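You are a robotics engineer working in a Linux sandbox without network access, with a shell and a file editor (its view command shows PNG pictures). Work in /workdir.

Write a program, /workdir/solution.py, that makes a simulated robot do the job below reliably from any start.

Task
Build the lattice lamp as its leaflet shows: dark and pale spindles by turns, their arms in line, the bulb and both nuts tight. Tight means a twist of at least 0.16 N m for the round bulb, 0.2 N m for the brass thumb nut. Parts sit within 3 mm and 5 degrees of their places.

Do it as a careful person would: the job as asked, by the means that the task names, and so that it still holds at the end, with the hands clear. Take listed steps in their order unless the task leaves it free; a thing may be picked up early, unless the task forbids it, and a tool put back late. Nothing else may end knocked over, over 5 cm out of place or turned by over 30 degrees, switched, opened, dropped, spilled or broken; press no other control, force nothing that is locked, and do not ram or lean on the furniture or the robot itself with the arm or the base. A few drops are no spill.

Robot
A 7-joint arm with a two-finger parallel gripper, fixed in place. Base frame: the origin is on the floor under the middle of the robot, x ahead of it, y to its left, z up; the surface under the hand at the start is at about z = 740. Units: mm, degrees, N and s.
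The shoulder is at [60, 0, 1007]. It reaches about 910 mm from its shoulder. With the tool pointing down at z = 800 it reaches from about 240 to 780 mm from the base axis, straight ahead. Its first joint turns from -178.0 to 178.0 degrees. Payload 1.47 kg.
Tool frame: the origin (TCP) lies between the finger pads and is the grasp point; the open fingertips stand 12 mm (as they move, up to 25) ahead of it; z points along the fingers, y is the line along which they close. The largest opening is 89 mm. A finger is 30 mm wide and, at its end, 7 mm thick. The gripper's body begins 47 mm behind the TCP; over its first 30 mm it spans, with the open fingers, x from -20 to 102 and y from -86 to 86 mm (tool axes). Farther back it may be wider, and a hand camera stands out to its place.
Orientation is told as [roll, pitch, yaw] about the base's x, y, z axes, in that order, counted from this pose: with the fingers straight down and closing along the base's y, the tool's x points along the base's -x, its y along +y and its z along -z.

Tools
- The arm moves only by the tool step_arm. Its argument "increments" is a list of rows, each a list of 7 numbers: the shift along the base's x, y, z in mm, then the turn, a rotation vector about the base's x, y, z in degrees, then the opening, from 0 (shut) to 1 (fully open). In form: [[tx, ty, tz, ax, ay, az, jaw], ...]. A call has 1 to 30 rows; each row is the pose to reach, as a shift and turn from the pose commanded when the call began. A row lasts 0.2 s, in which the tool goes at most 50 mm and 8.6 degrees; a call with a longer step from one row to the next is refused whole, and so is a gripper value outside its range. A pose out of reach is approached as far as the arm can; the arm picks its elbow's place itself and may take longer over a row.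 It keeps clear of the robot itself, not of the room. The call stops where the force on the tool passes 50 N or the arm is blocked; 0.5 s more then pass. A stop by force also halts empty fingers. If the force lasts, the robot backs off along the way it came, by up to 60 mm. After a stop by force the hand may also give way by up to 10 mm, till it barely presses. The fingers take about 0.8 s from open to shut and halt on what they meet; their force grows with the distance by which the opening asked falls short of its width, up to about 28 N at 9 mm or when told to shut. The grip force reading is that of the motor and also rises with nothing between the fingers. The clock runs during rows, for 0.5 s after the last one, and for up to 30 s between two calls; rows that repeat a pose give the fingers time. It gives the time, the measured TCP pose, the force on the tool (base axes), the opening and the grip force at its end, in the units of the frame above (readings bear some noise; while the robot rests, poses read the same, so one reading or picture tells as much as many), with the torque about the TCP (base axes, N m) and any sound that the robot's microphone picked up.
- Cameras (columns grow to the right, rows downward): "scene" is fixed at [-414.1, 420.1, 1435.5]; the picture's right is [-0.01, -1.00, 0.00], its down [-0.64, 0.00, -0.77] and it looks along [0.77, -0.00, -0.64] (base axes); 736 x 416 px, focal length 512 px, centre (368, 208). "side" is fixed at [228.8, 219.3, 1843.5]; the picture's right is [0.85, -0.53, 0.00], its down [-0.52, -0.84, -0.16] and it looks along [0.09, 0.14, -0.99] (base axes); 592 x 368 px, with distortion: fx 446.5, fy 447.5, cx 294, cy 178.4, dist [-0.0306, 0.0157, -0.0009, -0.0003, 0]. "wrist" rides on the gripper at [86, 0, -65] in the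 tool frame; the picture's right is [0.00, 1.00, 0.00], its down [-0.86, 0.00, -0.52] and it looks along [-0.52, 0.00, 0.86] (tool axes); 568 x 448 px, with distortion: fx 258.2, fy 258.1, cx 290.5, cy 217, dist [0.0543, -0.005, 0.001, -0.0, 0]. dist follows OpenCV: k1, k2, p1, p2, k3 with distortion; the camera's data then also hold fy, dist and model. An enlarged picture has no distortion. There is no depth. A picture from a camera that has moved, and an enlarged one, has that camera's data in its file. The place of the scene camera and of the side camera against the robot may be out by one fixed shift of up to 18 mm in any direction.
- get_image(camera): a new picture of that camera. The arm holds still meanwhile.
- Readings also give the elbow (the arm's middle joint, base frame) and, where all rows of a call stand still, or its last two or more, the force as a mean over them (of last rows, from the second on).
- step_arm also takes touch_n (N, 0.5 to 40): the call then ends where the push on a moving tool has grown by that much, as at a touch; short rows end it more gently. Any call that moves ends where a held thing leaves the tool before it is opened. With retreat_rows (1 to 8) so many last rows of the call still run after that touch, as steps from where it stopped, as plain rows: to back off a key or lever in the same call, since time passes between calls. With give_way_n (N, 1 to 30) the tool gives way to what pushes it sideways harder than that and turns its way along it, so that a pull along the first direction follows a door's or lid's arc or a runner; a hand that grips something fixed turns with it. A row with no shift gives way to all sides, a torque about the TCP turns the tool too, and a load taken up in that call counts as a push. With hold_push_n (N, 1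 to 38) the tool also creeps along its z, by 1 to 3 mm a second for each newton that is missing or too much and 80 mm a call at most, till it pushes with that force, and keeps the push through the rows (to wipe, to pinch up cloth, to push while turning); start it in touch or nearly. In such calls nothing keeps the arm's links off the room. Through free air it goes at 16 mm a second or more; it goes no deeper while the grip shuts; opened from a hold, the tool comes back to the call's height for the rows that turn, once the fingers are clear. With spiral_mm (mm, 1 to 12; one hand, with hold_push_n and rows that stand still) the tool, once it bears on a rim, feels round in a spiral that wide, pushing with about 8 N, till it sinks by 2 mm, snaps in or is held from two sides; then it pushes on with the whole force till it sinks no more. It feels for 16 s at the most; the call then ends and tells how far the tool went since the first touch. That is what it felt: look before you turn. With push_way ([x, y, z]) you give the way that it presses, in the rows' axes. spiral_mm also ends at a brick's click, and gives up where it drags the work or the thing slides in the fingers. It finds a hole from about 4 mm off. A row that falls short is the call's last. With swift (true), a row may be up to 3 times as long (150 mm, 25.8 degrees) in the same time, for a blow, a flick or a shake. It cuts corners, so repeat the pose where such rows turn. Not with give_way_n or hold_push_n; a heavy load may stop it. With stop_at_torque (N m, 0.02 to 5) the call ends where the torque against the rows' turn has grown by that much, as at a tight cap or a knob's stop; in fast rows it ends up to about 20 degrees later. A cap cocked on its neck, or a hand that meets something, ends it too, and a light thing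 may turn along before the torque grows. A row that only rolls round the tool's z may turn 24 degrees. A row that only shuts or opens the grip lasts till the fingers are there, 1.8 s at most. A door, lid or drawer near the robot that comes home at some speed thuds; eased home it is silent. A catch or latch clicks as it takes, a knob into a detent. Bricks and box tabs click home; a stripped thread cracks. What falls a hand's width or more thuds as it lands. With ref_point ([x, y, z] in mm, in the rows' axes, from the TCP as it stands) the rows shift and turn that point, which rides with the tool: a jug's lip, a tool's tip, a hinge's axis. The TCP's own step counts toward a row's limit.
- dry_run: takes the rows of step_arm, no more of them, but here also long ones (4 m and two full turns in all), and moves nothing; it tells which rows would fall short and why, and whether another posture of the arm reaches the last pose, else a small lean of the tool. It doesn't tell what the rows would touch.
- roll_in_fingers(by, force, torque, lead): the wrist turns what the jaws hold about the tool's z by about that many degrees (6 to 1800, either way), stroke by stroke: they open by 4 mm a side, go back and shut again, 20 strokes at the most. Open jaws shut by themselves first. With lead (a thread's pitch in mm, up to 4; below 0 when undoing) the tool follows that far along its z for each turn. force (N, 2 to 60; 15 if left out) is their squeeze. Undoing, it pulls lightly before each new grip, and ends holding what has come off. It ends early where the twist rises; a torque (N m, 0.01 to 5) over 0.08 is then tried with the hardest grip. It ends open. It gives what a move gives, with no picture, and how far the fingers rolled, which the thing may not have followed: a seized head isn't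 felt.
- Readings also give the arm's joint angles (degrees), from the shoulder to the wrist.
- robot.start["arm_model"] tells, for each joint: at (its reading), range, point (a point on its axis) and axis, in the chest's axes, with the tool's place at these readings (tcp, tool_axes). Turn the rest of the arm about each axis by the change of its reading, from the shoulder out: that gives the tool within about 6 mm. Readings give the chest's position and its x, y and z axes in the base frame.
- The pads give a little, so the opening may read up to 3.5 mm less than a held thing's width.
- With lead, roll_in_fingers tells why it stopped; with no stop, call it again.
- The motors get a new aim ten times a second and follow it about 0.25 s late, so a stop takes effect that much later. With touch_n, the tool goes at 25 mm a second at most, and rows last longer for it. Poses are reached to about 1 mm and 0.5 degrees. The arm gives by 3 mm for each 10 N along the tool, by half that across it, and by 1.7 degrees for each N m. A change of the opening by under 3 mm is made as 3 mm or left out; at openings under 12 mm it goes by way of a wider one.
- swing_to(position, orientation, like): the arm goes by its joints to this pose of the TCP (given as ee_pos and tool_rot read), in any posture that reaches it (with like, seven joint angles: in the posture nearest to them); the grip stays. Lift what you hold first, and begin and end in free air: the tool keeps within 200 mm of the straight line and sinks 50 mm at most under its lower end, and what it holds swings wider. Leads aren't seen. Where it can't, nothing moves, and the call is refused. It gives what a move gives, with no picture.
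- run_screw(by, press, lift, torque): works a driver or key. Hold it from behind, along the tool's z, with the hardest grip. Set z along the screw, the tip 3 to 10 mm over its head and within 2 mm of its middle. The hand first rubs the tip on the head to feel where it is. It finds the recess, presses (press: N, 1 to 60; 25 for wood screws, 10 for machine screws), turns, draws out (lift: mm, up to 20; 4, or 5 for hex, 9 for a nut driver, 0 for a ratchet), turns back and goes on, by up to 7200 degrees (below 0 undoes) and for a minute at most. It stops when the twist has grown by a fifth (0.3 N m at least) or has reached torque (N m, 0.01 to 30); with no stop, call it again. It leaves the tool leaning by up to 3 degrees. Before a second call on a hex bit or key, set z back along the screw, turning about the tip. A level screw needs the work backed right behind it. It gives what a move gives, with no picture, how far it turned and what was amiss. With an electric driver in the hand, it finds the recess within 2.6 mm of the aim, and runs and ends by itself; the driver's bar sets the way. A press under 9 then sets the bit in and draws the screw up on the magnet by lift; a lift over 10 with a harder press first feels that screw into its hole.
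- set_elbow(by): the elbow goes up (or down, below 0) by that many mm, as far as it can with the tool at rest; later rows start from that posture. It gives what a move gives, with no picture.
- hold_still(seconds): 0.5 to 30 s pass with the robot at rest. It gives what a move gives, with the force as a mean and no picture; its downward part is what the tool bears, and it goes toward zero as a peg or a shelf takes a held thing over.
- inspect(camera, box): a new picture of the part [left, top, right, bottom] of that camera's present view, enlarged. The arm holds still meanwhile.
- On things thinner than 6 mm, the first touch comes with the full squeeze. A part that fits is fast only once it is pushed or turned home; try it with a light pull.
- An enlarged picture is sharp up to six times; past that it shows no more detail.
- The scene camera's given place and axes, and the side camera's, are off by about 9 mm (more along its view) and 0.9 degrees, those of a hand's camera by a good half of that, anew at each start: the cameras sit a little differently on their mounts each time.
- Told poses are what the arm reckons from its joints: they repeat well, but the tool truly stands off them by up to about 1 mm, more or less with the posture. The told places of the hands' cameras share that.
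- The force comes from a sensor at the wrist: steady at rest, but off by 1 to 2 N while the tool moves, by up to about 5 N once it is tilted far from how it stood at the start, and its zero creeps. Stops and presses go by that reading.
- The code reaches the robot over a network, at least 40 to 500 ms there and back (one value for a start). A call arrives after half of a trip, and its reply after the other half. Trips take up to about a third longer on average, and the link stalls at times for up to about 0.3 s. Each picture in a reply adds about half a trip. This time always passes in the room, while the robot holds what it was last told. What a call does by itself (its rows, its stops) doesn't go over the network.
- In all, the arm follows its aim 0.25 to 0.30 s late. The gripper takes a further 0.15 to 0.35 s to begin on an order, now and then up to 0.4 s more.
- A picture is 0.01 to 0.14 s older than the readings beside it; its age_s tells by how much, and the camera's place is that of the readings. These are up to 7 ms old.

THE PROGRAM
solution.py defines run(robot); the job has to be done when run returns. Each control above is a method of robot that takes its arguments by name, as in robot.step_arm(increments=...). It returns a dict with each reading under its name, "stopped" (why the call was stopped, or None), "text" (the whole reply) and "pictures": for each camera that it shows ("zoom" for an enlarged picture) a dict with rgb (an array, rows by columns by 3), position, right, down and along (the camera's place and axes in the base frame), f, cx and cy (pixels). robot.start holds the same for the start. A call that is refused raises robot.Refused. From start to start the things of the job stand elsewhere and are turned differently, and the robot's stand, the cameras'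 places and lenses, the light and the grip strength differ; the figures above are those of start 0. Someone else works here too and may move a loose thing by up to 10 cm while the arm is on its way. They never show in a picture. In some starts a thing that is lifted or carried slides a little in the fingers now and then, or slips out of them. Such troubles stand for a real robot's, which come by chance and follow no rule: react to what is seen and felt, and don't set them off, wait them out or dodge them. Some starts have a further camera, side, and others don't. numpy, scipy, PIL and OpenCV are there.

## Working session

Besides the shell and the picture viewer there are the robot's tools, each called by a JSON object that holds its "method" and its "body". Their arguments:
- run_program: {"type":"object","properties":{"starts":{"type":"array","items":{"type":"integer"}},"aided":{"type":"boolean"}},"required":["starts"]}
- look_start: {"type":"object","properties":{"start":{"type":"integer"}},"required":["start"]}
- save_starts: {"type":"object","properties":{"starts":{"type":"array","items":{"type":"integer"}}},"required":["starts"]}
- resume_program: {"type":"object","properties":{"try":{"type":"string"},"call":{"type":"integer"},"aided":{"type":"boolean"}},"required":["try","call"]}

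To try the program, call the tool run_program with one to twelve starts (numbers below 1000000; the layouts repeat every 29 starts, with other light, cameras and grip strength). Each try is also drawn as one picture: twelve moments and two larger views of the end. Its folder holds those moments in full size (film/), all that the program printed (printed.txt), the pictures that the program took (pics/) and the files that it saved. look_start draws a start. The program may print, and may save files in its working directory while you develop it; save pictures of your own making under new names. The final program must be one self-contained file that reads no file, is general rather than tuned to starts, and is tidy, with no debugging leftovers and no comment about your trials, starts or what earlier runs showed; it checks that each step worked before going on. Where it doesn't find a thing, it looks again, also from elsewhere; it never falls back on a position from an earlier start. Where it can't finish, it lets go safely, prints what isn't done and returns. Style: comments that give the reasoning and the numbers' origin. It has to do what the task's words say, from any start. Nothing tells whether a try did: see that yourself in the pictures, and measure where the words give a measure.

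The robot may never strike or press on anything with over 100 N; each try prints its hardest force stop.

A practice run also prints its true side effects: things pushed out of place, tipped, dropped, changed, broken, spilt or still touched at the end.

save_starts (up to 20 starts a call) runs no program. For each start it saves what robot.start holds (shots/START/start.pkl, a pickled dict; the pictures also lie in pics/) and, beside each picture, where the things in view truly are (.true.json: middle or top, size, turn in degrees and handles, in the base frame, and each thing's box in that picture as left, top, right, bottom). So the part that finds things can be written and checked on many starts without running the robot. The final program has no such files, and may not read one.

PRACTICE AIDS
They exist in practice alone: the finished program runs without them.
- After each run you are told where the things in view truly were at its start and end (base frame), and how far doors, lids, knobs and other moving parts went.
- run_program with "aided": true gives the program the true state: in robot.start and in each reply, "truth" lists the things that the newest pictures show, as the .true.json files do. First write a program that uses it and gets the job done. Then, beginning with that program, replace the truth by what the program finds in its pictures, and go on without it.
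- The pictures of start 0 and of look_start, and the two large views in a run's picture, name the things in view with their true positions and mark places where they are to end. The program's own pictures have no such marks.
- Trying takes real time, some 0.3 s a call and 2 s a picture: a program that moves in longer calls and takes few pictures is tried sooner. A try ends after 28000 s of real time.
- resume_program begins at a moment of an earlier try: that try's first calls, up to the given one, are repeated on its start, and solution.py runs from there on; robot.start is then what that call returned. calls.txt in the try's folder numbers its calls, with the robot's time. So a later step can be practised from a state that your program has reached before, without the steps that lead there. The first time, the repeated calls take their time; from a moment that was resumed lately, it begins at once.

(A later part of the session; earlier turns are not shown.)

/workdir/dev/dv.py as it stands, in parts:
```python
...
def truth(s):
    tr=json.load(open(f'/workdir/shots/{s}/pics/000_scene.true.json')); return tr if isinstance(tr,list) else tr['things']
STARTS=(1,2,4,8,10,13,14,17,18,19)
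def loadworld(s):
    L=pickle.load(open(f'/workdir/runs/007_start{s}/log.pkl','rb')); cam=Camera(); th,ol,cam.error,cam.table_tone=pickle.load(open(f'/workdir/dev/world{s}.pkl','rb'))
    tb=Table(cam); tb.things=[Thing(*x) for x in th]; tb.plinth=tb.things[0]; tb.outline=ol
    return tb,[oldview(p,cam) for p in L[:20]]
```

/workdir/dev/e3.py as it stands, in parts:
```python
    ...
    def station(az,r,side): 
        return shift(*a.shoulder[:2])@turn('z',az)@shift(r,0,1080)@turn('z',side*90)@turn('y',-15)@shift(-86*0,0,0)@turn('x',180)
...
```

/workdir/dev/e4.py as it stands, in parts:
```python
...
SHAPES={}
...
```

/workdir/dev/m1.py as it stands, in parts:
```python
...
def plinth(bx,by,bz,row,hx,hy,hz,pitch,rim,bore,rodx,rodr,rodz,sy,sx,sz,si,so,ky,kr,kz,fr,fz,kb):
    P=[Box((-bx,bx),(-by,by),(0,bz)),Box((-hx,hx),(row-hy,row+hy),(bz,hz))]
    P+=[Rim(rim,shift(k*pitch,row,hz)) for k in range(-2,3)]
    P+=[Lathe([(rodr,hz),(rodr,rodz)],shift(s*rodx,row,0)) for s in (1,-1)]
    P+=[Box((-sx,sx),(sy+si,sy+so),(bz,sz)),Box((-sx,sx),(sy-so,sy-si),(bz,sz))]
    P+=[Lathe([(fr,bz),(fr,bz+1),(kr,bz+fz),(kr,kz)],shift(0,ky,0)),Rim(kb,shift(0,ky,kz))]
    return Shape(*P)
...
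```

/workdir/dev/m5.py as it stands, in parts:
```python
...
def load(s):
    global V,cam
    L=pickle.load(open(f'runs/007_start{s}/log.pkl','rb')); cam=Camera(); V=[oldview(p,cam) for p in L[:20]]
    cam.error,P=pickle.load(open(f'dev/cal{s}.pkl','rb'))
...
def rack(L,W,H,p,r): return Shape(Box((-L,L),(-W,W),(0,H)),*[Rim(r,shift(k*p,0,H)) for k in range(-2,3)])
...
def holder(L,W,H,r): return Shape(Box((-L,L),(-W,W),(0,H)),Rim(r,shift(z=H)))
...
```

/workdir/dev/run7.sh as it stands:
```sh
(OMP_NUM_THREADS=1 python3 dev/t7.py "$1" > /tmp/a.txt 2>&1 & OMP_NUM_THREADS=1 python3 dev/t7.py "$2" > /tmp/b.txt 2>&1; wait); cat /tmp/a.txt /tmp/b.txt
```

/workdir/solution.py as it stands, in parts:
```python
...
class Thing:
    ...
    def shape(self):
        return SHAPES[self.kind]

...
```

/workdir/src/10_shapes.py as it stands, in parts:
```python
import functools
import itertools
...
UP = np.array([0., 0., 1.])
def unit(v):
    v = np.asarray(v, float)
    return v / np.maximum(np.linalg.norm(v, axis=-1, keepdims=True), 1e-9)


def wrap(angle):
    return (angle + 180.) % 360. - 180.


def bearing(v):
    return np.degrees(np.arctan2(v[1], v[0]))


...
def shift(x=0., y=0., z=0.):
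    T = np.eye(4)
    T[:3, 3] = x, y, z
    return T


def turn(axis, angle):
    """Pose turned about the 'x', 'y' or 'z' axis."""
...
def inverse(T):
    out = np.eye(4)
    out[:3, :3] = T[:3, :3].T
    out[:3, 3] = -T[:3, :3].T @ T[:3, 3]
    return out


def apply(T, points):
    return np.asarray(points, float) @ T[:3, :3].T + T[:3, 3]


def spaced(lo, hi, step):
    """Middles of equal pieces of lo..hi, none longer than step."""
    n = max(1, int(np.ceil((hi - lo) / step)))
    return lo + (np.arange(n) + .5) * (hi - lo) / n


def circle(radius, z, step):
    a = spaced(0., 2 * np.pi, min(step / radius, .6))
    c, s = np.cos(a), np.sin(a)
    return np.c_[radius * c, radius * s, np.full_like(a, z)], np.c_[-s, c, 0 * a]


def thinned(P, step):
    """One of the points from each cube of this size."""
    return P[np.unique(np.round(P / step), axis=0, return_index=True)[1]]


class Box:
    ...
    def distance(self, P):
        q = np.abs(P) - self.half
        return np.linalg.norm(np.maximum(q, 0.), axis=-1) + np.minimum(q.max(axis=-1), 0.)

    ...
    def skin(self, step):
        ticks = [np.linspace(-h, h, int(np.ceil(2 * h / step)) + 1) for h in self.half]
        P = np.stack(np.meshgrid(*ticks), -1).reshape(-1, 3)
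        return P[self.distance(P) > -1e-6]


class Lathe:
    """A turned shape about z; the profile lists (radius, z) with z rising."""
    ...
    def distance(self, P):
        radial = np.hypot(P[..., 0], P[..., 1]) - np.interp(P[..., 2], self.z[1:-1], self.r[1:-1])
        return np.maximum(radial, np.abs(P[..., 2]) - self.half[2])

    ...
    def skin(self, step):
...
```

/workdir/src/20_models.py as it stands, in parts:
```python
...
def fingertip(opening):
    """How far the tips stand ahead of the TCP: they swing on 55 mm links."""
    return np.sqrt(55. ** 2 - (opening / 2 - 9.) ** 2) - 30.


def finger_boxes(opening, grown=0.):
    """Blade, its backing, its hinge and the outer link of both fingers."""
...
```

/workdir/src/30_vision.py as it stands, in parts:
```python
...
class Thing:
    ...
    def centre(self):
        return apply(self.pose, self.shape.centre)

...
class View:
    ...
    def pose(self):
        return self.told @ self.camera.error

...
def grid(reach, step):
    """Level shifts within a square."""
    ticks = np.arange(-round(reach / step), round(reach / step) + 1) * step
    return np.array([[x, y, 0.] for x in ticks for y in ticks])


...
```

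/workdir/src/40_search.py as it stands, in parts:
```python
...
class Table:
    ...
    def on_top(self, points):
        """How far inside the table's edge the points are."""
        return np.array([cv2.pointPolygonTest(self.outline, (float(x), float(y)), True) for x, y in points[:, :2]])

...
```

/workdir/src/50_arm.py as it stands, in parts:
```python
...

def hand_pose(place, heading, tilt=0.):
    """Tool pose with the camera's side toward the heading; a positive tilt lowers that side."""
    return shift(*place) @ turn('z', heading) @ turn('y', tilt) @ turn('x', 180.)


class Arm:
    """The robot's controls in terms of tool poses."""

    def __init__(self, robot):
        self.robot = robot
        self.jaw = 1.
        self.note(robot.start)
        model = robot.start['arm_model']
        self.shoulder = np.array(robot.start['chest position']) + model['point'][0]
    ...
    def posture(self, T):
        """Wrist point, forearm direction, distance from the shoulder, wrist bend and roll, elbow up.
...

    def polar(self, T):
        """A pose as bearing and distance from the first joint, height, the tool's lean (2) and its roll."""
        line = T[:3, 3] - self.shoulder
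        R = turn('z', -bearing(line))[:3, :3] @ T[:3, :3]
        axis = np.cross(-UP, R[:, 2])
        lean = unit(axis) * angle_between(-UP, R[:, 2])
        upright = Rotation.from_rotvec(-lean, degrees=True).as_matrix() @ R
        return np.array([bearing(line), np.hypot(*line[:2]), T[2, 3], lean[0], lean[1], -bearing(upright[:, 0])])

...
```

View /workdir/start0/pics/000_scene.png

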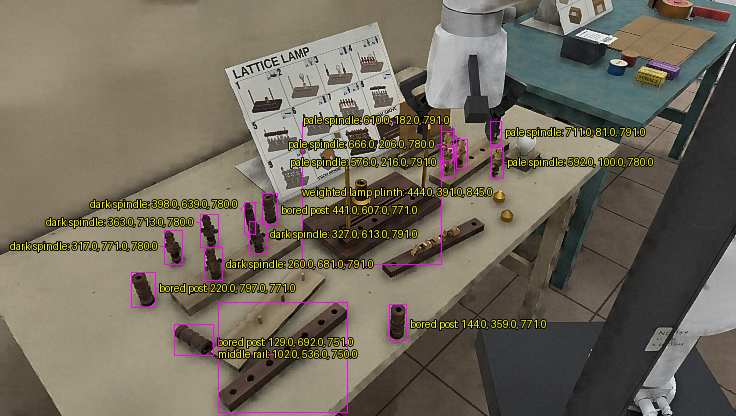

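```bash
cd /workdir; cat > dev/t10.py <<'E'
exec(open('/workdir/dev/dv.py').read())
L=pickle.load(open('runs/007_start1/log.pkl','rb'))
for p in L[19:25]: print(p['name'],p['rgb'].shape,p['f'],p['cx'],p['cy'],p.get('dist'),p['width'])
for s in range(20):
    tr=truth(s); sh=np.array([60,0])
    r=lambda q:int(np.linalg.norm(np.array(q['centre'][:2])-sh))
    print(s,'plinth',r(tr[0]),'rail',[(r(q),q['tilt']) for q in tr if 'rail' in q['name']],'far sp',[(r(q),int(abs(wrap(2*(q['yaw']-bearing(np.array(q['centre'][:2])-sh)))/2))) for q in tr if 'spindle' in q['name'] and r(q)>680],'posts',[(r(q),q['tilt']) for q in tr if 'post' in q['name']])
for s in STARTS:
    tb,V=loadworld(s); print(s,[(t.kind,int(np.linalg.norm(t.centre[:2]-sh)),int(abs(wrap(2*(bearing(t.pose[:3,0])-bearing(t.centre[:2]-sh)))/2))) for t in tb.things if t.kind in ('top rail','panel','nut','bulb','holder','rack')],[int(np.linalg.norm(apply(tb.plinth.pose,[x,ROW,0])[:2]-sh)) for x in (-103,103)])
E
python3 dev/t10.py; sed -n 1,12p runs/008_start0/calls.txt | cut -c1-200; python3 -c "
import pickle;d=pickle.load(open('shots/0/start.pkl','rb'));print(d.keys());print(d['arm_model'])"
```

```text
out-5 (448, 568, 3) 258.2 290.5 217.0 [ 0.05 -0.01  0.   -0.    0.  ] 88.8
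f_open (448, 568, 3) 258.2 290.5 217.0 [ 0.05 -0.01  0.   -0.    0.  ] 88.8
fz_open (447, 568, 3) 467.3 284.7 41.9 None 88.8
fz_50 (447, 568, 3) 618.2 285.0 -3.5 None 50.0
fz_20 (447, 568, 3) 618.2 285.0 -3.5 None 20.0
fz_0 (447, 568, 3) 618.2 285.0 -3.5 None 0.0
0 plinth 548 rail [(537, 0)] far sp [(812, 2), (709, 61), (774, 17), (722, 48)] posts [(368, 0), (695, 90), (716, 0), (812, 0)]
1 plinth 495 rail [(359, 0)] far sp [(772, 86)] posts [(729, 0), (529, 0), (666, 0), (594, 0)]
2 plinth 439 rail [(357, 0)] far sp [] posts [(260, 0), (591, 0), (438, 0), (694, 0)]
3 plinth 468 rail [(371, 0)] far sp [] posts [(622, 0), (210, 0), (670, 0), (261, 0)]
4 plinth 492 rail [(387, 0)] far sp [(710, 78), (709, 41), (742, 21)] posts [(525, 0), (644, 0), (678, 0), (539, 90)]
5 plinth 579 rail [(430, 0)] far sp [(768, 35), (749, 61), (693, 52), (786, 81)] posts [(548, 0), (659, 0), (705, 0), (382, 0)]
6 plinth 524 rail [(493, 0)] far sp [(822, 3), (721, 56), (774, 72), (766, 59), (683, 57)] posts [(620, 0), (562, 0), (511, 0), (667, 0)]
7 plinth 498 rail [(450, 0)] far sp [(745, 26), (719, 13), (706, 78), (729, 4)] posts [(491, 0), (347, 0), (321, 0), (639, 0)]
8 plinth 523 rail [(376, 0)] far sp [(682, 47), (715, 44), (751, 41), (770, 40)] posts [(326, 0), (283, 0), (524, 60), (638, 0)]
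9 plinth 626 rail [(513, 0)] far sp [(791, 44), (744, 61), (745, 56), (702, 47)] posts [(558, 0), (476, 0), (370, 0), (381, 0)]
10 plinth 594 rail [(439, 0)] far sp [(747, 67), (725, 64), (687, 56), (767, 48), (799, 46)] posts [(668, 0), (543, 0), (306, 0), (463, 0)]
11 plinth 512 rail [(402, 0)] far sp [(710, 87), (697, 16), (792, 46)] posts [(530, 0), (711, 0), (290, 0), (321, 0)]
12 plinth 440 rail [(395, 0)] far sp [(710, 47)] posts [(241, 0), (667, 0), (459, 61), (558, 0)]
13 plinth 529 rail [(552, 0)] far sp [(755, 21), (763, 42), (720, 39), (700, 29)] posts [(657, 0), (616, 57), (657, 0), (359, 0)]
14 plinth 589 rail [(358, 0)] far sp [(690, 67), (754, 31), (750, 86), (703, 68), (697, 39), (734, 37), (859, 18)] posts [(633, 63), (472, 0), (456, 0), (711, 0)]
15 plinth 510 rail [(473, 0)] far sp [(774, 12), (697, 62), (729, 80), (688, 68)] posts [(613, 65), (611, 0), (381, 0), (744, 0)]
16 plinth 458 rail [(297, 0)] far sp [] posts [(578, 0), (406, 90), (459, 0), (554, 0)]
17 plinth 591 rail [(416, 0)] far sp [(752, 43), (712, 13), (739, 12), (692, 55), (717, 61)] posts [(593, 66), (546, 0), (765, 0), (562, 90)]
18 plinth 427 rail [(375, 0)] far sp [(712, 77)] posts [(552, 0), (624, 0), (487, 0), (336, 0)]
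19 plinth 549 rail [(479, 0)] far sp [(730, 1), (728, 30), (685, 87), (704, 50)] posts [(701, 0), (518, 0), (380, 0), (620, 0)]
1 [('top rail', 350, 47), ('rack', 558, 56), ('rack', 642, 62), ('holder', 522, 44), ('panel', 637, 53), ('nut', 496, 8), ('nut', 401, 16), ('bulb', 553, 74)] [415, 605]
2 [('rack', 537, 58), ('rack', 576, 70), ('top rail', 241, 83), ('holder', 511, 35), ('panel', 585, 58), ('nut', 460, 45), ('nut', 332, 45), ('bulb', 419, 81)] [347, 548]
4 [('rack', 581, 77), ('top rail', 334, 88), ('rack', 674, 44), ('panel', 786, 45), ('nut', 473, 8), ('nut', 523, 11), ('bulb', 655, 10)] [421, 506]
8 [('top rail', 425, 53), ('rack', 574, 81), ('rack', 713, 44), ('holder', 680, 32), ('panel', 765, 52), ('nut', 521, 2), ('nut', 583, 1), ('bulb', 552, 51)] [447, 540]
10 [('top rail', 424, 72), ('rack', 623, 70), ('rack', 737, 51), ('holder', 671, 38), ('panel', 828, 55), ('nut', 564, 6), ('nut', 558, 9), ('bulb', 629, 85)] [688, 485]
13 [('rack', 643, 63), ('rack', 537, 53), ('top rail', 326, 72), ('holder', 525, 43), ('panel', 722, 78), ('bulb', 591, 70), ('nut', 395, 8), ('nut', 460, 7)] [487, 511]
14 [('top rail', 461, 58), ('rack', 646, 76), ('rack', 695, 39), ('panel', 802, 50), ('nut', 527, 12), ('nut', 577, 0), ('bulb', 641, 9)] [516, 600]
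17 [('top rail', 418, 85), ('rack', 652, 73), ('rack', 668, 58), ('panel', 782, 44), ('nut', 450, 7), ('nut', 493, 1), ('bulb', 600, 2)] [542, 576]
18 [('top rail', 265, 82), ('rack', 535, 64), ('rack', 579, 54), ('panel', 695, 53), ('nut', 412, 58), ('nut', 417, 48), ('bulb', 578, 61)] [483, 480]
19 [('top rail', 395, 61), ('rack', 634, 74), ('rack', 646, 57), ('holder', 630, 40), ('panel', 756, 63), ('nut', 439, 5), ('nut', 482, 9), ('bulb', 557, 18)] [472, 563]
1 0.9 s step_arm
2 4.5 s step_arm
3 5.6 s step_arm
4 5.8 s inspect
5 9.3 s step_arm
6 10.3 s step_arm
7 10.6 s inspect
8 12.8 s step_arm
9 13.1 s inspect
10 18.0 s step_arm
11 19.8 s step_arm
12 21.7 s step_arm
dict_keys(['stopped', 'text', 'time', 'ee_pos', 'tool_rot', 'wrist_force', 'ft_torque', 'gripper_width', 'grip_force', 'joint angles', 'elbow', 'chest position', 'chest axes', 'pictures', 'arm_model'])
{'at': [54.31, -26.92, 0.32, 126.32, 0.17, 80.64, -125.4], 'range': [[-175.0, 175.0], [-116.0, 118.0], [-175.0, 175.0], [-3.0, 181.0], [-175.0, 175.0], [-95.0, 178.0], [-175.0, 175.0]], 'point': [[60.0, 0.0, 0.0], [60.0, 0.0, 0.0], [-17.4, -107.7, 261.3], [9.7, -69.5, 285.0], [212.7, 216.2, 305.5], [212.7, 216.2, 305.5], [256.7, 278.1, 208.4]], 'axis': [[0.0, 0.0, 1.0], [-0.8122, 0.5834, 0.0], [-0.2641, -0.3677, 0.8917], [-0.8151, 0.5793, -0.0025], [0.5718, 0.8039, -0.1635], [-0.8149, 0.5797, 0.0004], [-0.0008, -0.0004, -1.0]], 'slides': [False, False, False, False, False, False, False], 'tcp': [256.6, 278.1, 58.6], 'tool_axes': [[-1.0, 0.0005, 0.0008], [0.0005, 1.0, -0.0004], [-0.0008, -0.0004, -1.0]]}
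```

```bash
cd /workdir; cat > dev/t10.py <<'E'
exec(open('/workdir/dev/dv.py').read())
sh=np.array([60,0])
for s in list(range(20))+[29,30,31,32,33]:
    tr=truth(s); st=pickle.load(open(f'shots/{s}/start.pkl','rb')); sc=st['pictures']['scene']; e=np.array(sc['position']); a=np.array(sc['along']); p=e+a*(740-e[2])/a[2]
    c=np.array(tr[0]['centre']); az=[wrap(bearing(np.array(q['centre'][:2])-sh)-bearing(p[:2]-sh)) for q in tr]
    print(s,p.round(),c, 'az',round(bearing(p[:2]-sh)),round(bearing(c[:2]-sh)),round(min(az)),round(max(az)),'shoulder',(np.array(st['chest position'])+st['arm_model']['point'][0]).round(), list(st['pictures']))
E
python3 dev/t10.py
```

```text
0 [427. 416. 740.] [444. 391. 845.] az 49 46 -41 37 shoulder [  60.    0. 1007.] ['scene', 'wrist', 'side']
1 [455. 268. 740.] [446. 311. 845.] az 34 39 -35 55 shoulder [  60.    0. 1007.] ['scene', 'wrist', 'side']
2 [491.  10. 740.] [496. -54. 845.] az 1 -7 -59 45 shoulder [  60.    0. 1007.] ['scene', 'wrist', 'side']
3 [460. -54. 740.] [525. -58. 845.] az -8 -7 -49 49 shoulder [  60.    0. 1007.] ['scene', 'wrist', 'side']
4 [451. 304. 740.] [511. 197. 845.] az 38 24 -49 44 shoulder [  60.   -0. 1007.] ['scene', 'wrist', 'side']
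5 [501. 356. 740.] [543. 321. 845.] az 39 34 -42 43 shoulder [  60.   -0. 1007.] ['scene', 'wrist', 'side']
6 [446. 397. 740.] [439. 363. 845.] az 46 44 -49 41 shoulder [  60.    0. 1007.] ['scene', 'wrist', 'side']
7 [405. 352. 740.] [451. 309. 845.] az 46 38 -53 39 shoulder [  60.    0. 1007.] ['scene', 'wrist', 'side']
8 [447. 191. 740.] [540. 210. 845.] az 26 24 -41 37 shoulder [  60.    0. 1007.] ['scene', 'wrist', 'side']
9 [430. 361. 740.] [534. 410. 845.] az 44 41 -43 41 shoulder [  60.   -0. 1007.] ['scene', 'wrist', 'side']
10 [456. 260. 740.] [583. 282. 845.] az 33 28 -37 45 shoulder [  60.    0. 1007.] ['scene', 'wrist', 'side']
11 [524. 358. 740.] [486. 285. 845.] az 38 34 -38 38 shoulder [  60.   -0. 1007.] ['scene', 'wrist', 'side']
12 [502.  33. 740.] [ 488. -106.  845.] az 4 -14 -57 45 shoulder [  60.    0. 1007.] ['scene', 'wrist', 'side']
13 [348. 401. 740.] [438. 371. 845.] az 54 44 -56 40 shoulder [  60.   -0. 1007.] ['scene', 'wrist', 'side']
14 [569. 253. 740.] [575. 287. 845.] az 26 29 -26 47 shoulder [  60.    0. 1007.] ['scene', 'wrist', 'side']
15 [382. 332. 740.] [458. 319. 845.] az 46 39 -48 36 shoulder [  60.    0. 1007.] ['scene', 'wrist', 'side']
16 [513. -79. 740.] [ 504. -116.  845.] az -10 -15 -43 51 shoulder [  60.    0. 1007.] ['scene', 'wrist', 'side']
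17 [562. 353. 740.] [542. 342. 845.] az 35 35 -41 44 shoulder [  60.   -0. 1007.] ['scene', 'wrist', 'side']
18 [472.  19. 740.] [477. -94. 845.] az 3 -13 -56 45 shoulder [  60.   -0. 1007.] ['scene', 'wrist', 'side']
19 [434. 289. 740.] [520. 300. 845.] az 38 33 -38 40 shoulder [  60.    0. 1007.] ['scene', 'wrist', 'side']
29 [378. 394. 740.] [444. 391. 845.] az 51 46 -44 34 shoulder [  60.    0. 1007.] ['scene', 'wrist', 'side']
30 [405. 370. 740.] [446. 311. 845.] az 47 39 -48 42 shoulder [  60.    0. 1007.] ['scene', 'wrist', 'side']
31 [460. -67. 740.] [496. -54. 845.] az -10 -7 -48 56 shoulder [  60.    0. 1007.] ['scene', 'wrist', 'side']
32 [523. -24. 740.] [525. -58. 845.] az -3 -7 -53 45 shoulder [  60.    0. 1007.] ['scene', 'wrist', 'side']
33 [532. 290. 740.] [511. 197. 845.] az 32 24 -43 50 shoulder [  60.    0. 1007.] ['scene', 'wrist', 'side']
```

```bash
cd /workdir; cat > src/45_grips.py <<'E'


# ---------------------------------------------------------------------------
# Ways to hold the parts, and the room that the hand needs.
# ---------------------------------------------------------------------------
def hand_pose(place, heading, tilt=0.):
    """Tool pose with the camera's side toward the heading; a positive tilt lowers that side."""
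    return shift(*place) @ turn('z', heading) @ turn('y', tilt) @ turn('x', 180.)


class Grip:
    """The tool's pose in a part's frame.

    The point lies on the pads, 'depth' behind the tips and 'aside' toward the camera.  A final grip
    is one that the part may be built in with; the others only serve to stand it up within reach."""

    def __init__(self, point, width, depth, tilt, heading=0., aside=0., cost=0., final=True):
        self.tool = hand_pose(point, heading, tilt) @ shift(-aside, 0., depth - fingertip(width))
        self.width, self.tilt, self.final = width, tilt, final
        self.cost = cost + (tilt / 40.) ** 2 * .5 + abs(aside) / 16.


@functools.lru_cache(None)
def grips(kind):
    if 'spindle' in kind:
        # Flat on the block the pads fix the arms' line; on the top bead and collar they leave the heading free.
        found = [Grip((0, 0, 40), 17.4, 10, tilt) for tilt in range(-50, 51, 10)]
        found += [Grip((0, 0, 60), 16.6, 6, tilt, heading, np.clip(tilt / 3.5, -9, 9), .5, False)
                  for tilt in (-45, -30, -15, 15, 30, 45) for heading in range(30, 151, 15)]
        found += [Grip((0, 0, 64), 16.6, 4, tilt, 90, -np.sign(tilt) * aside, 1., False)
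                  for tilt, aside in ((60, 8), (-60, 8), (75, 6), (-75, 6), (90, 0), (-90, 0))]
    elif kind == 'post':
        found = [Grip((0, 0, 44), 23.6, 16, tilt) for tilt in range(-60, 61, 10)]
        found += [Grip((0, 0, 51), 23.6, 6, tilt, aside=-np.sign(tilt) * 8, cost=.5) for tilt in (-75, -60, -45, 45, 60, 75)]
    elif kind == 'bulb':
        found = [Grip((0, 0, 54), 45.6, 11, tilt, final=tilt == 0) for tilt in range(-48, 49, 12)]
    elif kind == 'nut':
        found = [Grip((0, 0, 7), 25.8, 4.5, 0)]
        found += [Grip((0, 0, 9), 25.8, 3, tilt, aside=np.sign(tilt) * 8, final=False) for tilt in (-30, 30)]
    elif kind == 'panel':
        found = [Grip((x, 0, 150 - below), 3., depth, tilt, cost=abs(x) / 60 + (depth < 8) * 1.)
                 for x in (-76, -60, -30, 0, 30, 60, 76) for below, depth in ((8, 8), (5, 5))
                 for tilt in range(-75, 76, 15)]
    else:
        found = [Grip((x, 0, 3 + 16 * np.sin(np.radians(abs(tilt)))), 28., 0, tilt, cost=abs(x) / 30)
                 for x in range(-60, 61, 15) for tilt in range(-30, 31, 15)]
    body = hand_points(0)[1]
    return [grip for grip in found if SHAPES[kind].distance(apply(grip.tool, body)).min() > 5.]


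@functools.lru_cache(None)
def symmetries(kind):
    """The moves after which a part looks and fits as before."""
    turns = [turn('z', angle) for angle in range(0, 360, 15 if kind in ('post', 'bulb', 'nut') else 180)]
    if kind == 'post' or 'spindle' in kind:
        middle = shift(*SHAPES[kind].centre)
        turns += [middle @ turn('y', 180.) @ inverse(middle) @ T for T in turns]
    return np.array(turns)


@functools.lru_cache(None)
def hand_points(opening):
    """Points on the fingers, and on the rest of the hand up to the wrist, in the tool's frame."""
    wrist = Lathe([(50, -295), (50, -185)])
    return tuple(thinned(np.vstack([apply(solid.at, solid.skin(step)) for solid in solids]), .8 * step)
                 for solids, step in ((finger_boxes(opening), 4.5), (HAND_BODY + [wrist], 8.)))


class Relief:
    """The height of whatever stands on the table, widened by a few margins.

    Nothing is taken to be hollow underneath, so a pose that is clear can be left straight up."""
    CELL = 1.25
    MARGINS = (2., 4., 8., 15.)

    def __init__(self, things):
        P = np.vstack([apply(thing.pose, thing.shape.skin) for thing in things])
        self.corner = P[:, :2].min(axis=0) - 30.
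        cells = ((P[:, :2] - self.corner) / self.CELL).astype(int)
        heights = np.zeros(cells.max(axis=0) + 24, np.int16)
        np.maximum.at(heights, tuple(cells.T), np.round(10 * (P[:, 2] - TABLE)).astype(np.int16))
        self.maps = [cv2.dilate(heights, cv2.getStructuringElement(cv2.MORPH_ELLIPSE, (2 * round(m / self.CELL) + 1,) * 2))
                     for m in self.MARGINS]

    def room(self, poses, points):
        """For each pose, the widest margin that the points keep; 0 where they touch."""
        poses = np.asarray(poses, np.float32)
        room = np.zeros(len(poses))
        for first in range(0, len(poses), 200):
            T = poses[first:first + 200]
            x, y, z = (T[:, :3, :3] @ points.T.astype(np.float32) + T[:, :3, 3:]).transpose(1, 0, 2)
            rows, columns = (np.clip((v - np.float32(c)) / self.CELL, 0, n - 1).astype(np.int32)
                             for v, c, n in zip((x, y), self.corner, self.maps[0].shape))
            cells = rows * self.maps[0].shape[1] + columns
            for margin, heights in zip(self.MARGINS, self.maps):
                over = (z - heights.ravel()[cells] / np.float32(10)).min(axis=1) - TABLE
                room[first:first + 200][over > margin / 2] = margin
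        return room

    def crowding(self, poses, points):
        """A cost for each pose that grows as its margin shrinks."""
        room = self.room(poses, points)
        return np.where(room > 0, 6. / np.maximum(room, 1.) - .4, np.inf)
E
python3 - <<'E'
import re
p='/workdir/src/50_arm.py'; s=open(p).read()
a=s.index('def hand_pose'); b=s.index('class Arm:')
s=s[:a]+s[b:]
s=s.replace('''    def polar(self, T):''','''    def strain(self, T):
        """A cost for each pose that grows toward the arm's limits and is endless beyond them."""
        wrist, forearm, span, bend, roll = self.posture(T)
        sideways = unit(np.cross(UP, forearm))
        z = T[..., :3, 2]
        swivel = np.degrees(np.arctan2(np.abs((z * sideways).sum(axis=-1)), (z * np.cross(sideways, forearm)).sum(axis=-1)))
        near = np.minimum(*(np.linalg.norm((P - self.shoulder)[..., :2], axis=-1) for P in (wrist, T[..., :3, 3])))
        # Each limit with the stretch before it over which the cost rises to 1.
        limits = [(span, 642., 25.), (np.abs(roll), 166., 25.), (-bend, -18., 20.), (bend, 135., 20.),
                  (swivel, 105., 50.), (-near, -170., 70.)]
        return sum(np.where(value < limit, np.maximum(1 - (limit - value) / stretch, 0.), np.inf)
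                   for value, limit, stretch in limits)

    def polar(self, T):''')
open(p,'w').write(s)
E
cat > src/60_plan.py <<'E'


# ---------------------------------------------------------------------------
# Choosing grips and ways.
# ---------------------------------------------------------------------------
PLAY = 5.       # how far each finger stands off a part before it is taken and after it is let go
Plan = collections.namedtuple('Plan', 'cost thing grip take goal put final')


class Planner:
    """Rates tool poses by the arm's reach and the hand's room."""

    def __init__(self, arm, table):
        self.arm, self.table = arm, table

    def costs(self, relief, tools, width, rise):
        """For tool poses that are come to from so far above."""
        cost = np.maximum(self.arm.strain(tools), self.arm.strain(shift(z=rise) @ tools))
        fingers, body = hand_points(round(width + 2 * PLAY))
        wrist, forearm = self.arm.posture(tools)[:2]
        ball = np.vstack([circle(70., -20., 25.)[0], circle(45., -60., 25.)[0]])
        at_wrist = np.tile(np.eye(4), (len(tools), 1, 1))
        at_wrist[:, :3, 3] = wrist
        for poses, points, weight in ((tools, fingers, .5), (tools, body, 1.5), (at_wrist, ball, 1.5)):
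            open_ = np.isfinite(cost)
            cost[open_] += weight * relief.crowding(poses[open_], points)
        return cost

    def rate(self, relief, kind, pose, options, rise):
        """For each grip its least cost on a part at this pose, and the part's symmetric pose that gives it."""
        alike = pose @ symmetries(kind)
        tools = alike[None] @ np.array([grip.tool for grip in options])[:, None]
        cost = self.costs(relief, tools.reshape(-1, 4, 4), max(grip.width for grip in options), rise)
        cost = cost.reshape(len(options), -1) + np.where(tools[..., 2, 2] < -.2, 0., np.inf)
        cost += .5 * (np.degrees(np.arccos(np.clip(-tools[..., 2, 2], -1, 1))) / 50.) ** 2
        return cost.min(axis=1), alike[cost.argmin(axis=1)]

    def stations(self, thing, relief):
        """Places where a part can be stood up and taken anew, each as a list of poses."""
        others = self.table.others(thing)
        turns = range(0, 180, 15) if len(symmetries(thing.kind)) < 24 else (0,)
        holes = []
        if 'spindle' in thing.kind:
            holes = [apply(rack.pose, [x, 0, 20 - TENON]) for rack in self.table.all('rack') for x in RACK_HOLES]
        elif thing.kind == 'bulb':
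            holes = [apply(holder.pose, [0, 0, 6]) for holder in self.table.all('holder')]
        holes = [p for p in holes if all(np.linalg.norm((t.pose[:3, 3] - p)[:2]) > 15 or t.kind in ('rack', 'holder')
                                         for t in others)]
        spots = []
        if thing.kind not in ('bulb', 'panel'):
            spots = grid(700., 35.) + [*self.arm.shoulder[:2], TABLE]
            spots = spots[self.table.on_top(spots) > thing.shape.radius + 40]
            reach = thing.shape.solids[0].half[0] + 25
            ring = np.vstack([circle(r, 9., 12.)[0] for r in spaced(0., reach, 12.)])
            spots = list(spots[relief.room([shift(*p) for p in spots], ring) >= 15])

        def handy(p):
            return abs(np.linalg.norm((p - self.arm.shoulder)[:2]) - 470) + .3 * np.linalg.norm(p - thing.centre)

        # A spindle on the bare table stands on a tenon 7 mm across, so holes go first.
        return [(extra, [shift(*p) @ turn('z', yaw) for yaw in turns])
                for extra, places in ((0., holes), (4. * ('spindle' in thing.kind), spots))
                for p in sorted(places, key=handy)[:3]]

    def plan(self, thing, goal, rise, barred=()):
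        """The best way to get the thing to the goal: at once, or else first to a station."""
        relief = Relief(self.table.others(thing))
        options = [grip for grip in grips(thing.kind) if grip not in barred]
        own = np.array([grip.cost for grip in options])
        take, sources = self.rate(relief, thing.kind, thing.pose, options, 50.)
        put, goals = np.full(len(options), np.inf), np.zeros_like(sources)
        final = np.flatnonzero([grip.final for grip in options])
        put[final], goals[final] = self.rate(relief, thing.kind, goal, [options[k] for k in final], rise)

        def moving(k, cost, to, last):
            return Plan(cost, thing, options[k], sources[k] @ options[k].tool, to, to @ options[k].tool, last)

        k = (own + take + put).argmin()
        best = moving(k, (own + take + put)[k], goals[k], True)
        first, second = (np.argsort(own + cost)[:count] for cost, count in ((take, 10), (put, 4)))
        least = REGRASP + (own + take).min() + (own + put).min()
        if least < best.cost:
            for extra, poses in self.stations(thing, relief):
                for pose in poses if least + extra < best.cost else ():
                    via, places = self.rate(relief, thing.kind, pose, [options[k] for k in np.r_[first, second]], 50.)
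                    down, on = (own + take)[first] + via[:len(first)], (own + put)[second] + via[len(first):]
                    cost = REGRASP + extra + down.min() + on.min()
                    if cost < best.cost:
                        best = moving(first[down.argmin()], cost, places[down.argmin()], False)
        return best


REGRASP = 4.
E
sed -i 's/^import functools/import collections\nimport functools/' src/10_shapes.py
cat > dev/t11.py <<'E'
exec(open('/workdir/dev/dv.py').read())
def steps():
    yield 'bulb', shift(0,SOCKET_Y,SOCKET_TOP-20), 35
    for level,names in ((BAR_TOP,'dpdpd'),(124,'pdpdp')):
        for x in (-ROD_X,ROD_X): yield 'post', shift(x,ROW,level), ROD_TOP-level+12
        for k in (-2,2,-1,1,0): yield {'d':'dark','p':'pale'}[names[k+2]]+' spindle', shift(k*PITCH,ROW,level-TENON), 30
        yield 'middle rail' if level<50 else 'top rail', shift(0,ROW,level+62), ROD_TOP-level-62+12
    for x in (-ROD_X,ROD_X): yield 'nut', shift(x,ROW,202), 20
    yield 'panel', shift(0,SLOT_Y,SLOT_FLOOR)@turn('x',-4), 35
class FA(Arm):
    def __init__(s): s.shoulder=np.array([60,0,1007.]); s.joints=np.zeros(7)
for s in eval(sys.argv[1]):
    tb,V=loadworld(s); pl=Planner(FA(),tb); t0=time.time(); out=[]
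    for kind,g,rise in steps():
        goal=tb.plinth.pose@g
        for rep in range(3):
            c=[pl.plan(t,goal,rise) for t in tb.all(kind) if not t.built]
            if not c: out.append(kind[:2]+':none'); break
            p=min(c,key=lambda p:p.cost)
            out.append(f"{kind[:2]}{'' if p.final else '*'}:{p.cost:.0f}/{p.grip.tilt}")
            if not np.isfinite(p.cost): p.thing.pose=goal; p.thing.built=True; break
            p.thing.pose=p.goal; p.thing.built=p.final
            if p.final: break
    print(s,round(time.time()-t0),' '.join(out),flush=True)
E
sed 's/t7.py/t11.py/g' dev/run7.sh > dev/run11.sh; bash dev/run11.sh "(1,2,4,8,10)" "(13,14,17,18,19)"
```

```text
1 3 bu*:5/-36 bu:0/0 po:2/40 po:2/40 da:2/30 da:3/20 pa:2/0 pa:3/0 da:3/-10 mi:2/-15 po:0/0 po:0/-10 pa:1/10 pa:1/0 da:0/0 da*:6/-30 da:0/0 pa:0/-10 to:1/15 nu:1/0 nu:2/0 pa:inf/-75
2 1 bu*:5/-36 bu:0/0 po:2/40 po:2/40 da:2/30 da:inf/-50 pa:2/0 pa:3/10 da:6/-10 mi:2/-15 po:0/-10 po:0/10 pa:1/10 pa:1/0 da:0/0 da:0/0 pa:1/0 to:2/30 nu:1/0 nu:2/0 pa:inf/-75
4 1 bu:0/0 po:2/40 po:2/40 da:2/30 da:3/20 pa:2/0 pa:2/0 da:3/-10 mi:1/-15 po:0/0 po:5/-75 pa:1/-10 pa:1/-10 da:0/0 da:1/10 pa:1/-10 to:1/15 nu:1/0 nu:1/0 pa:inf/-75
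8 2 bu*:5/-36 bu:0/0 po:2/40 po:2/40 da:2/30 da:3/20 pa:2/0 pa:2/0 da:5/-10 mi:2/-15 po:0/0 po:2/-45 pa:1/-10 pa:1/-20 da:0/0 da:0/0 pa:1/-20 to:1/15 nu:1/0 nu:1/0 pa:inf/-75
10 2 bu*:5/24 bu:0/0 po:2/40 po:2/40 da:4/20 da:2/20 pa:inf/-50 pa:2/0 da:inf/-50 mi:2/-15 po:0/-10 po:0/0 pa:1/-10 pa:2/20 da:1/-20 da*:5/-15 da:0/0 pa*:6/-30 pa:0/0 to:1/-15 nu:inf/0 nu:1/0 pa:inf/-75
13 2 bu*:6/-48 bu:0/0 po:2/40 po:2/40 da:2/30 da:2/20 pa:2/0 pa:2/0 da:3/-10 mi:1/-15 po:0/0 po:2/-45 pa:1/-10 pa:1/0 da:1/-20 da:1/-20 pa:0/0 to:1/-15 nu:1/0 nu:2/0 pa:inf/-75
14 2 bu:0/0 po:2/40 po:2/40 da:2/30 da:2/20 pa:2/0 pa:2/0 da:3/-10 mi:2/-15 po:1/-10 po:inf/-60 pa:1/-10 pa:1/-20 da:0/-20 da*:5/-15 da:0/0 pa*:8/45 pa:0/0 to:1/-15 nu:1/0 nu:1/0 pa:inf/-75
17 1 bu:0/0 po:2/40 po:2/40 da:2/30 da:2/20 pa:2/0 pa:2/0 da:5/-10 mi:2/-15 po:3/-60 po:4/-60 pa:1/-10 pa:1/-10 da:1/-10 da:1/-20 pa:1/-10 to:1/0 nu:1/0 nu:1/0 pa:inf/-75
18 2 bu:0/0 po:2/40 po:2/40 da:2/30 da:3/20 pa:2/0 pa:2/0 da:5/-10 mi:1/-15 po:0/0 po:0/0 pa:1/-10 pa:1/10 da:0/0 da:0/0 pa:1/-10 to:1/30 nu:2/0 nu:2/0 pa:inf/-75
19 2 bu*:7/48 bu:0/0 po:2/40 po:2/40 da:2/30 da:3/20 pa:2/0 pa:2/0 da:3/-10 mi:1/-15 po:0/0 po:0/-10 pa:1/-10 pa:1/-10 da*:5/-15 da:0/0 da:0/-10 pa:0/-10 to:1/-15 nu:1/0 nu:2/0 pa:inf/-75
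```

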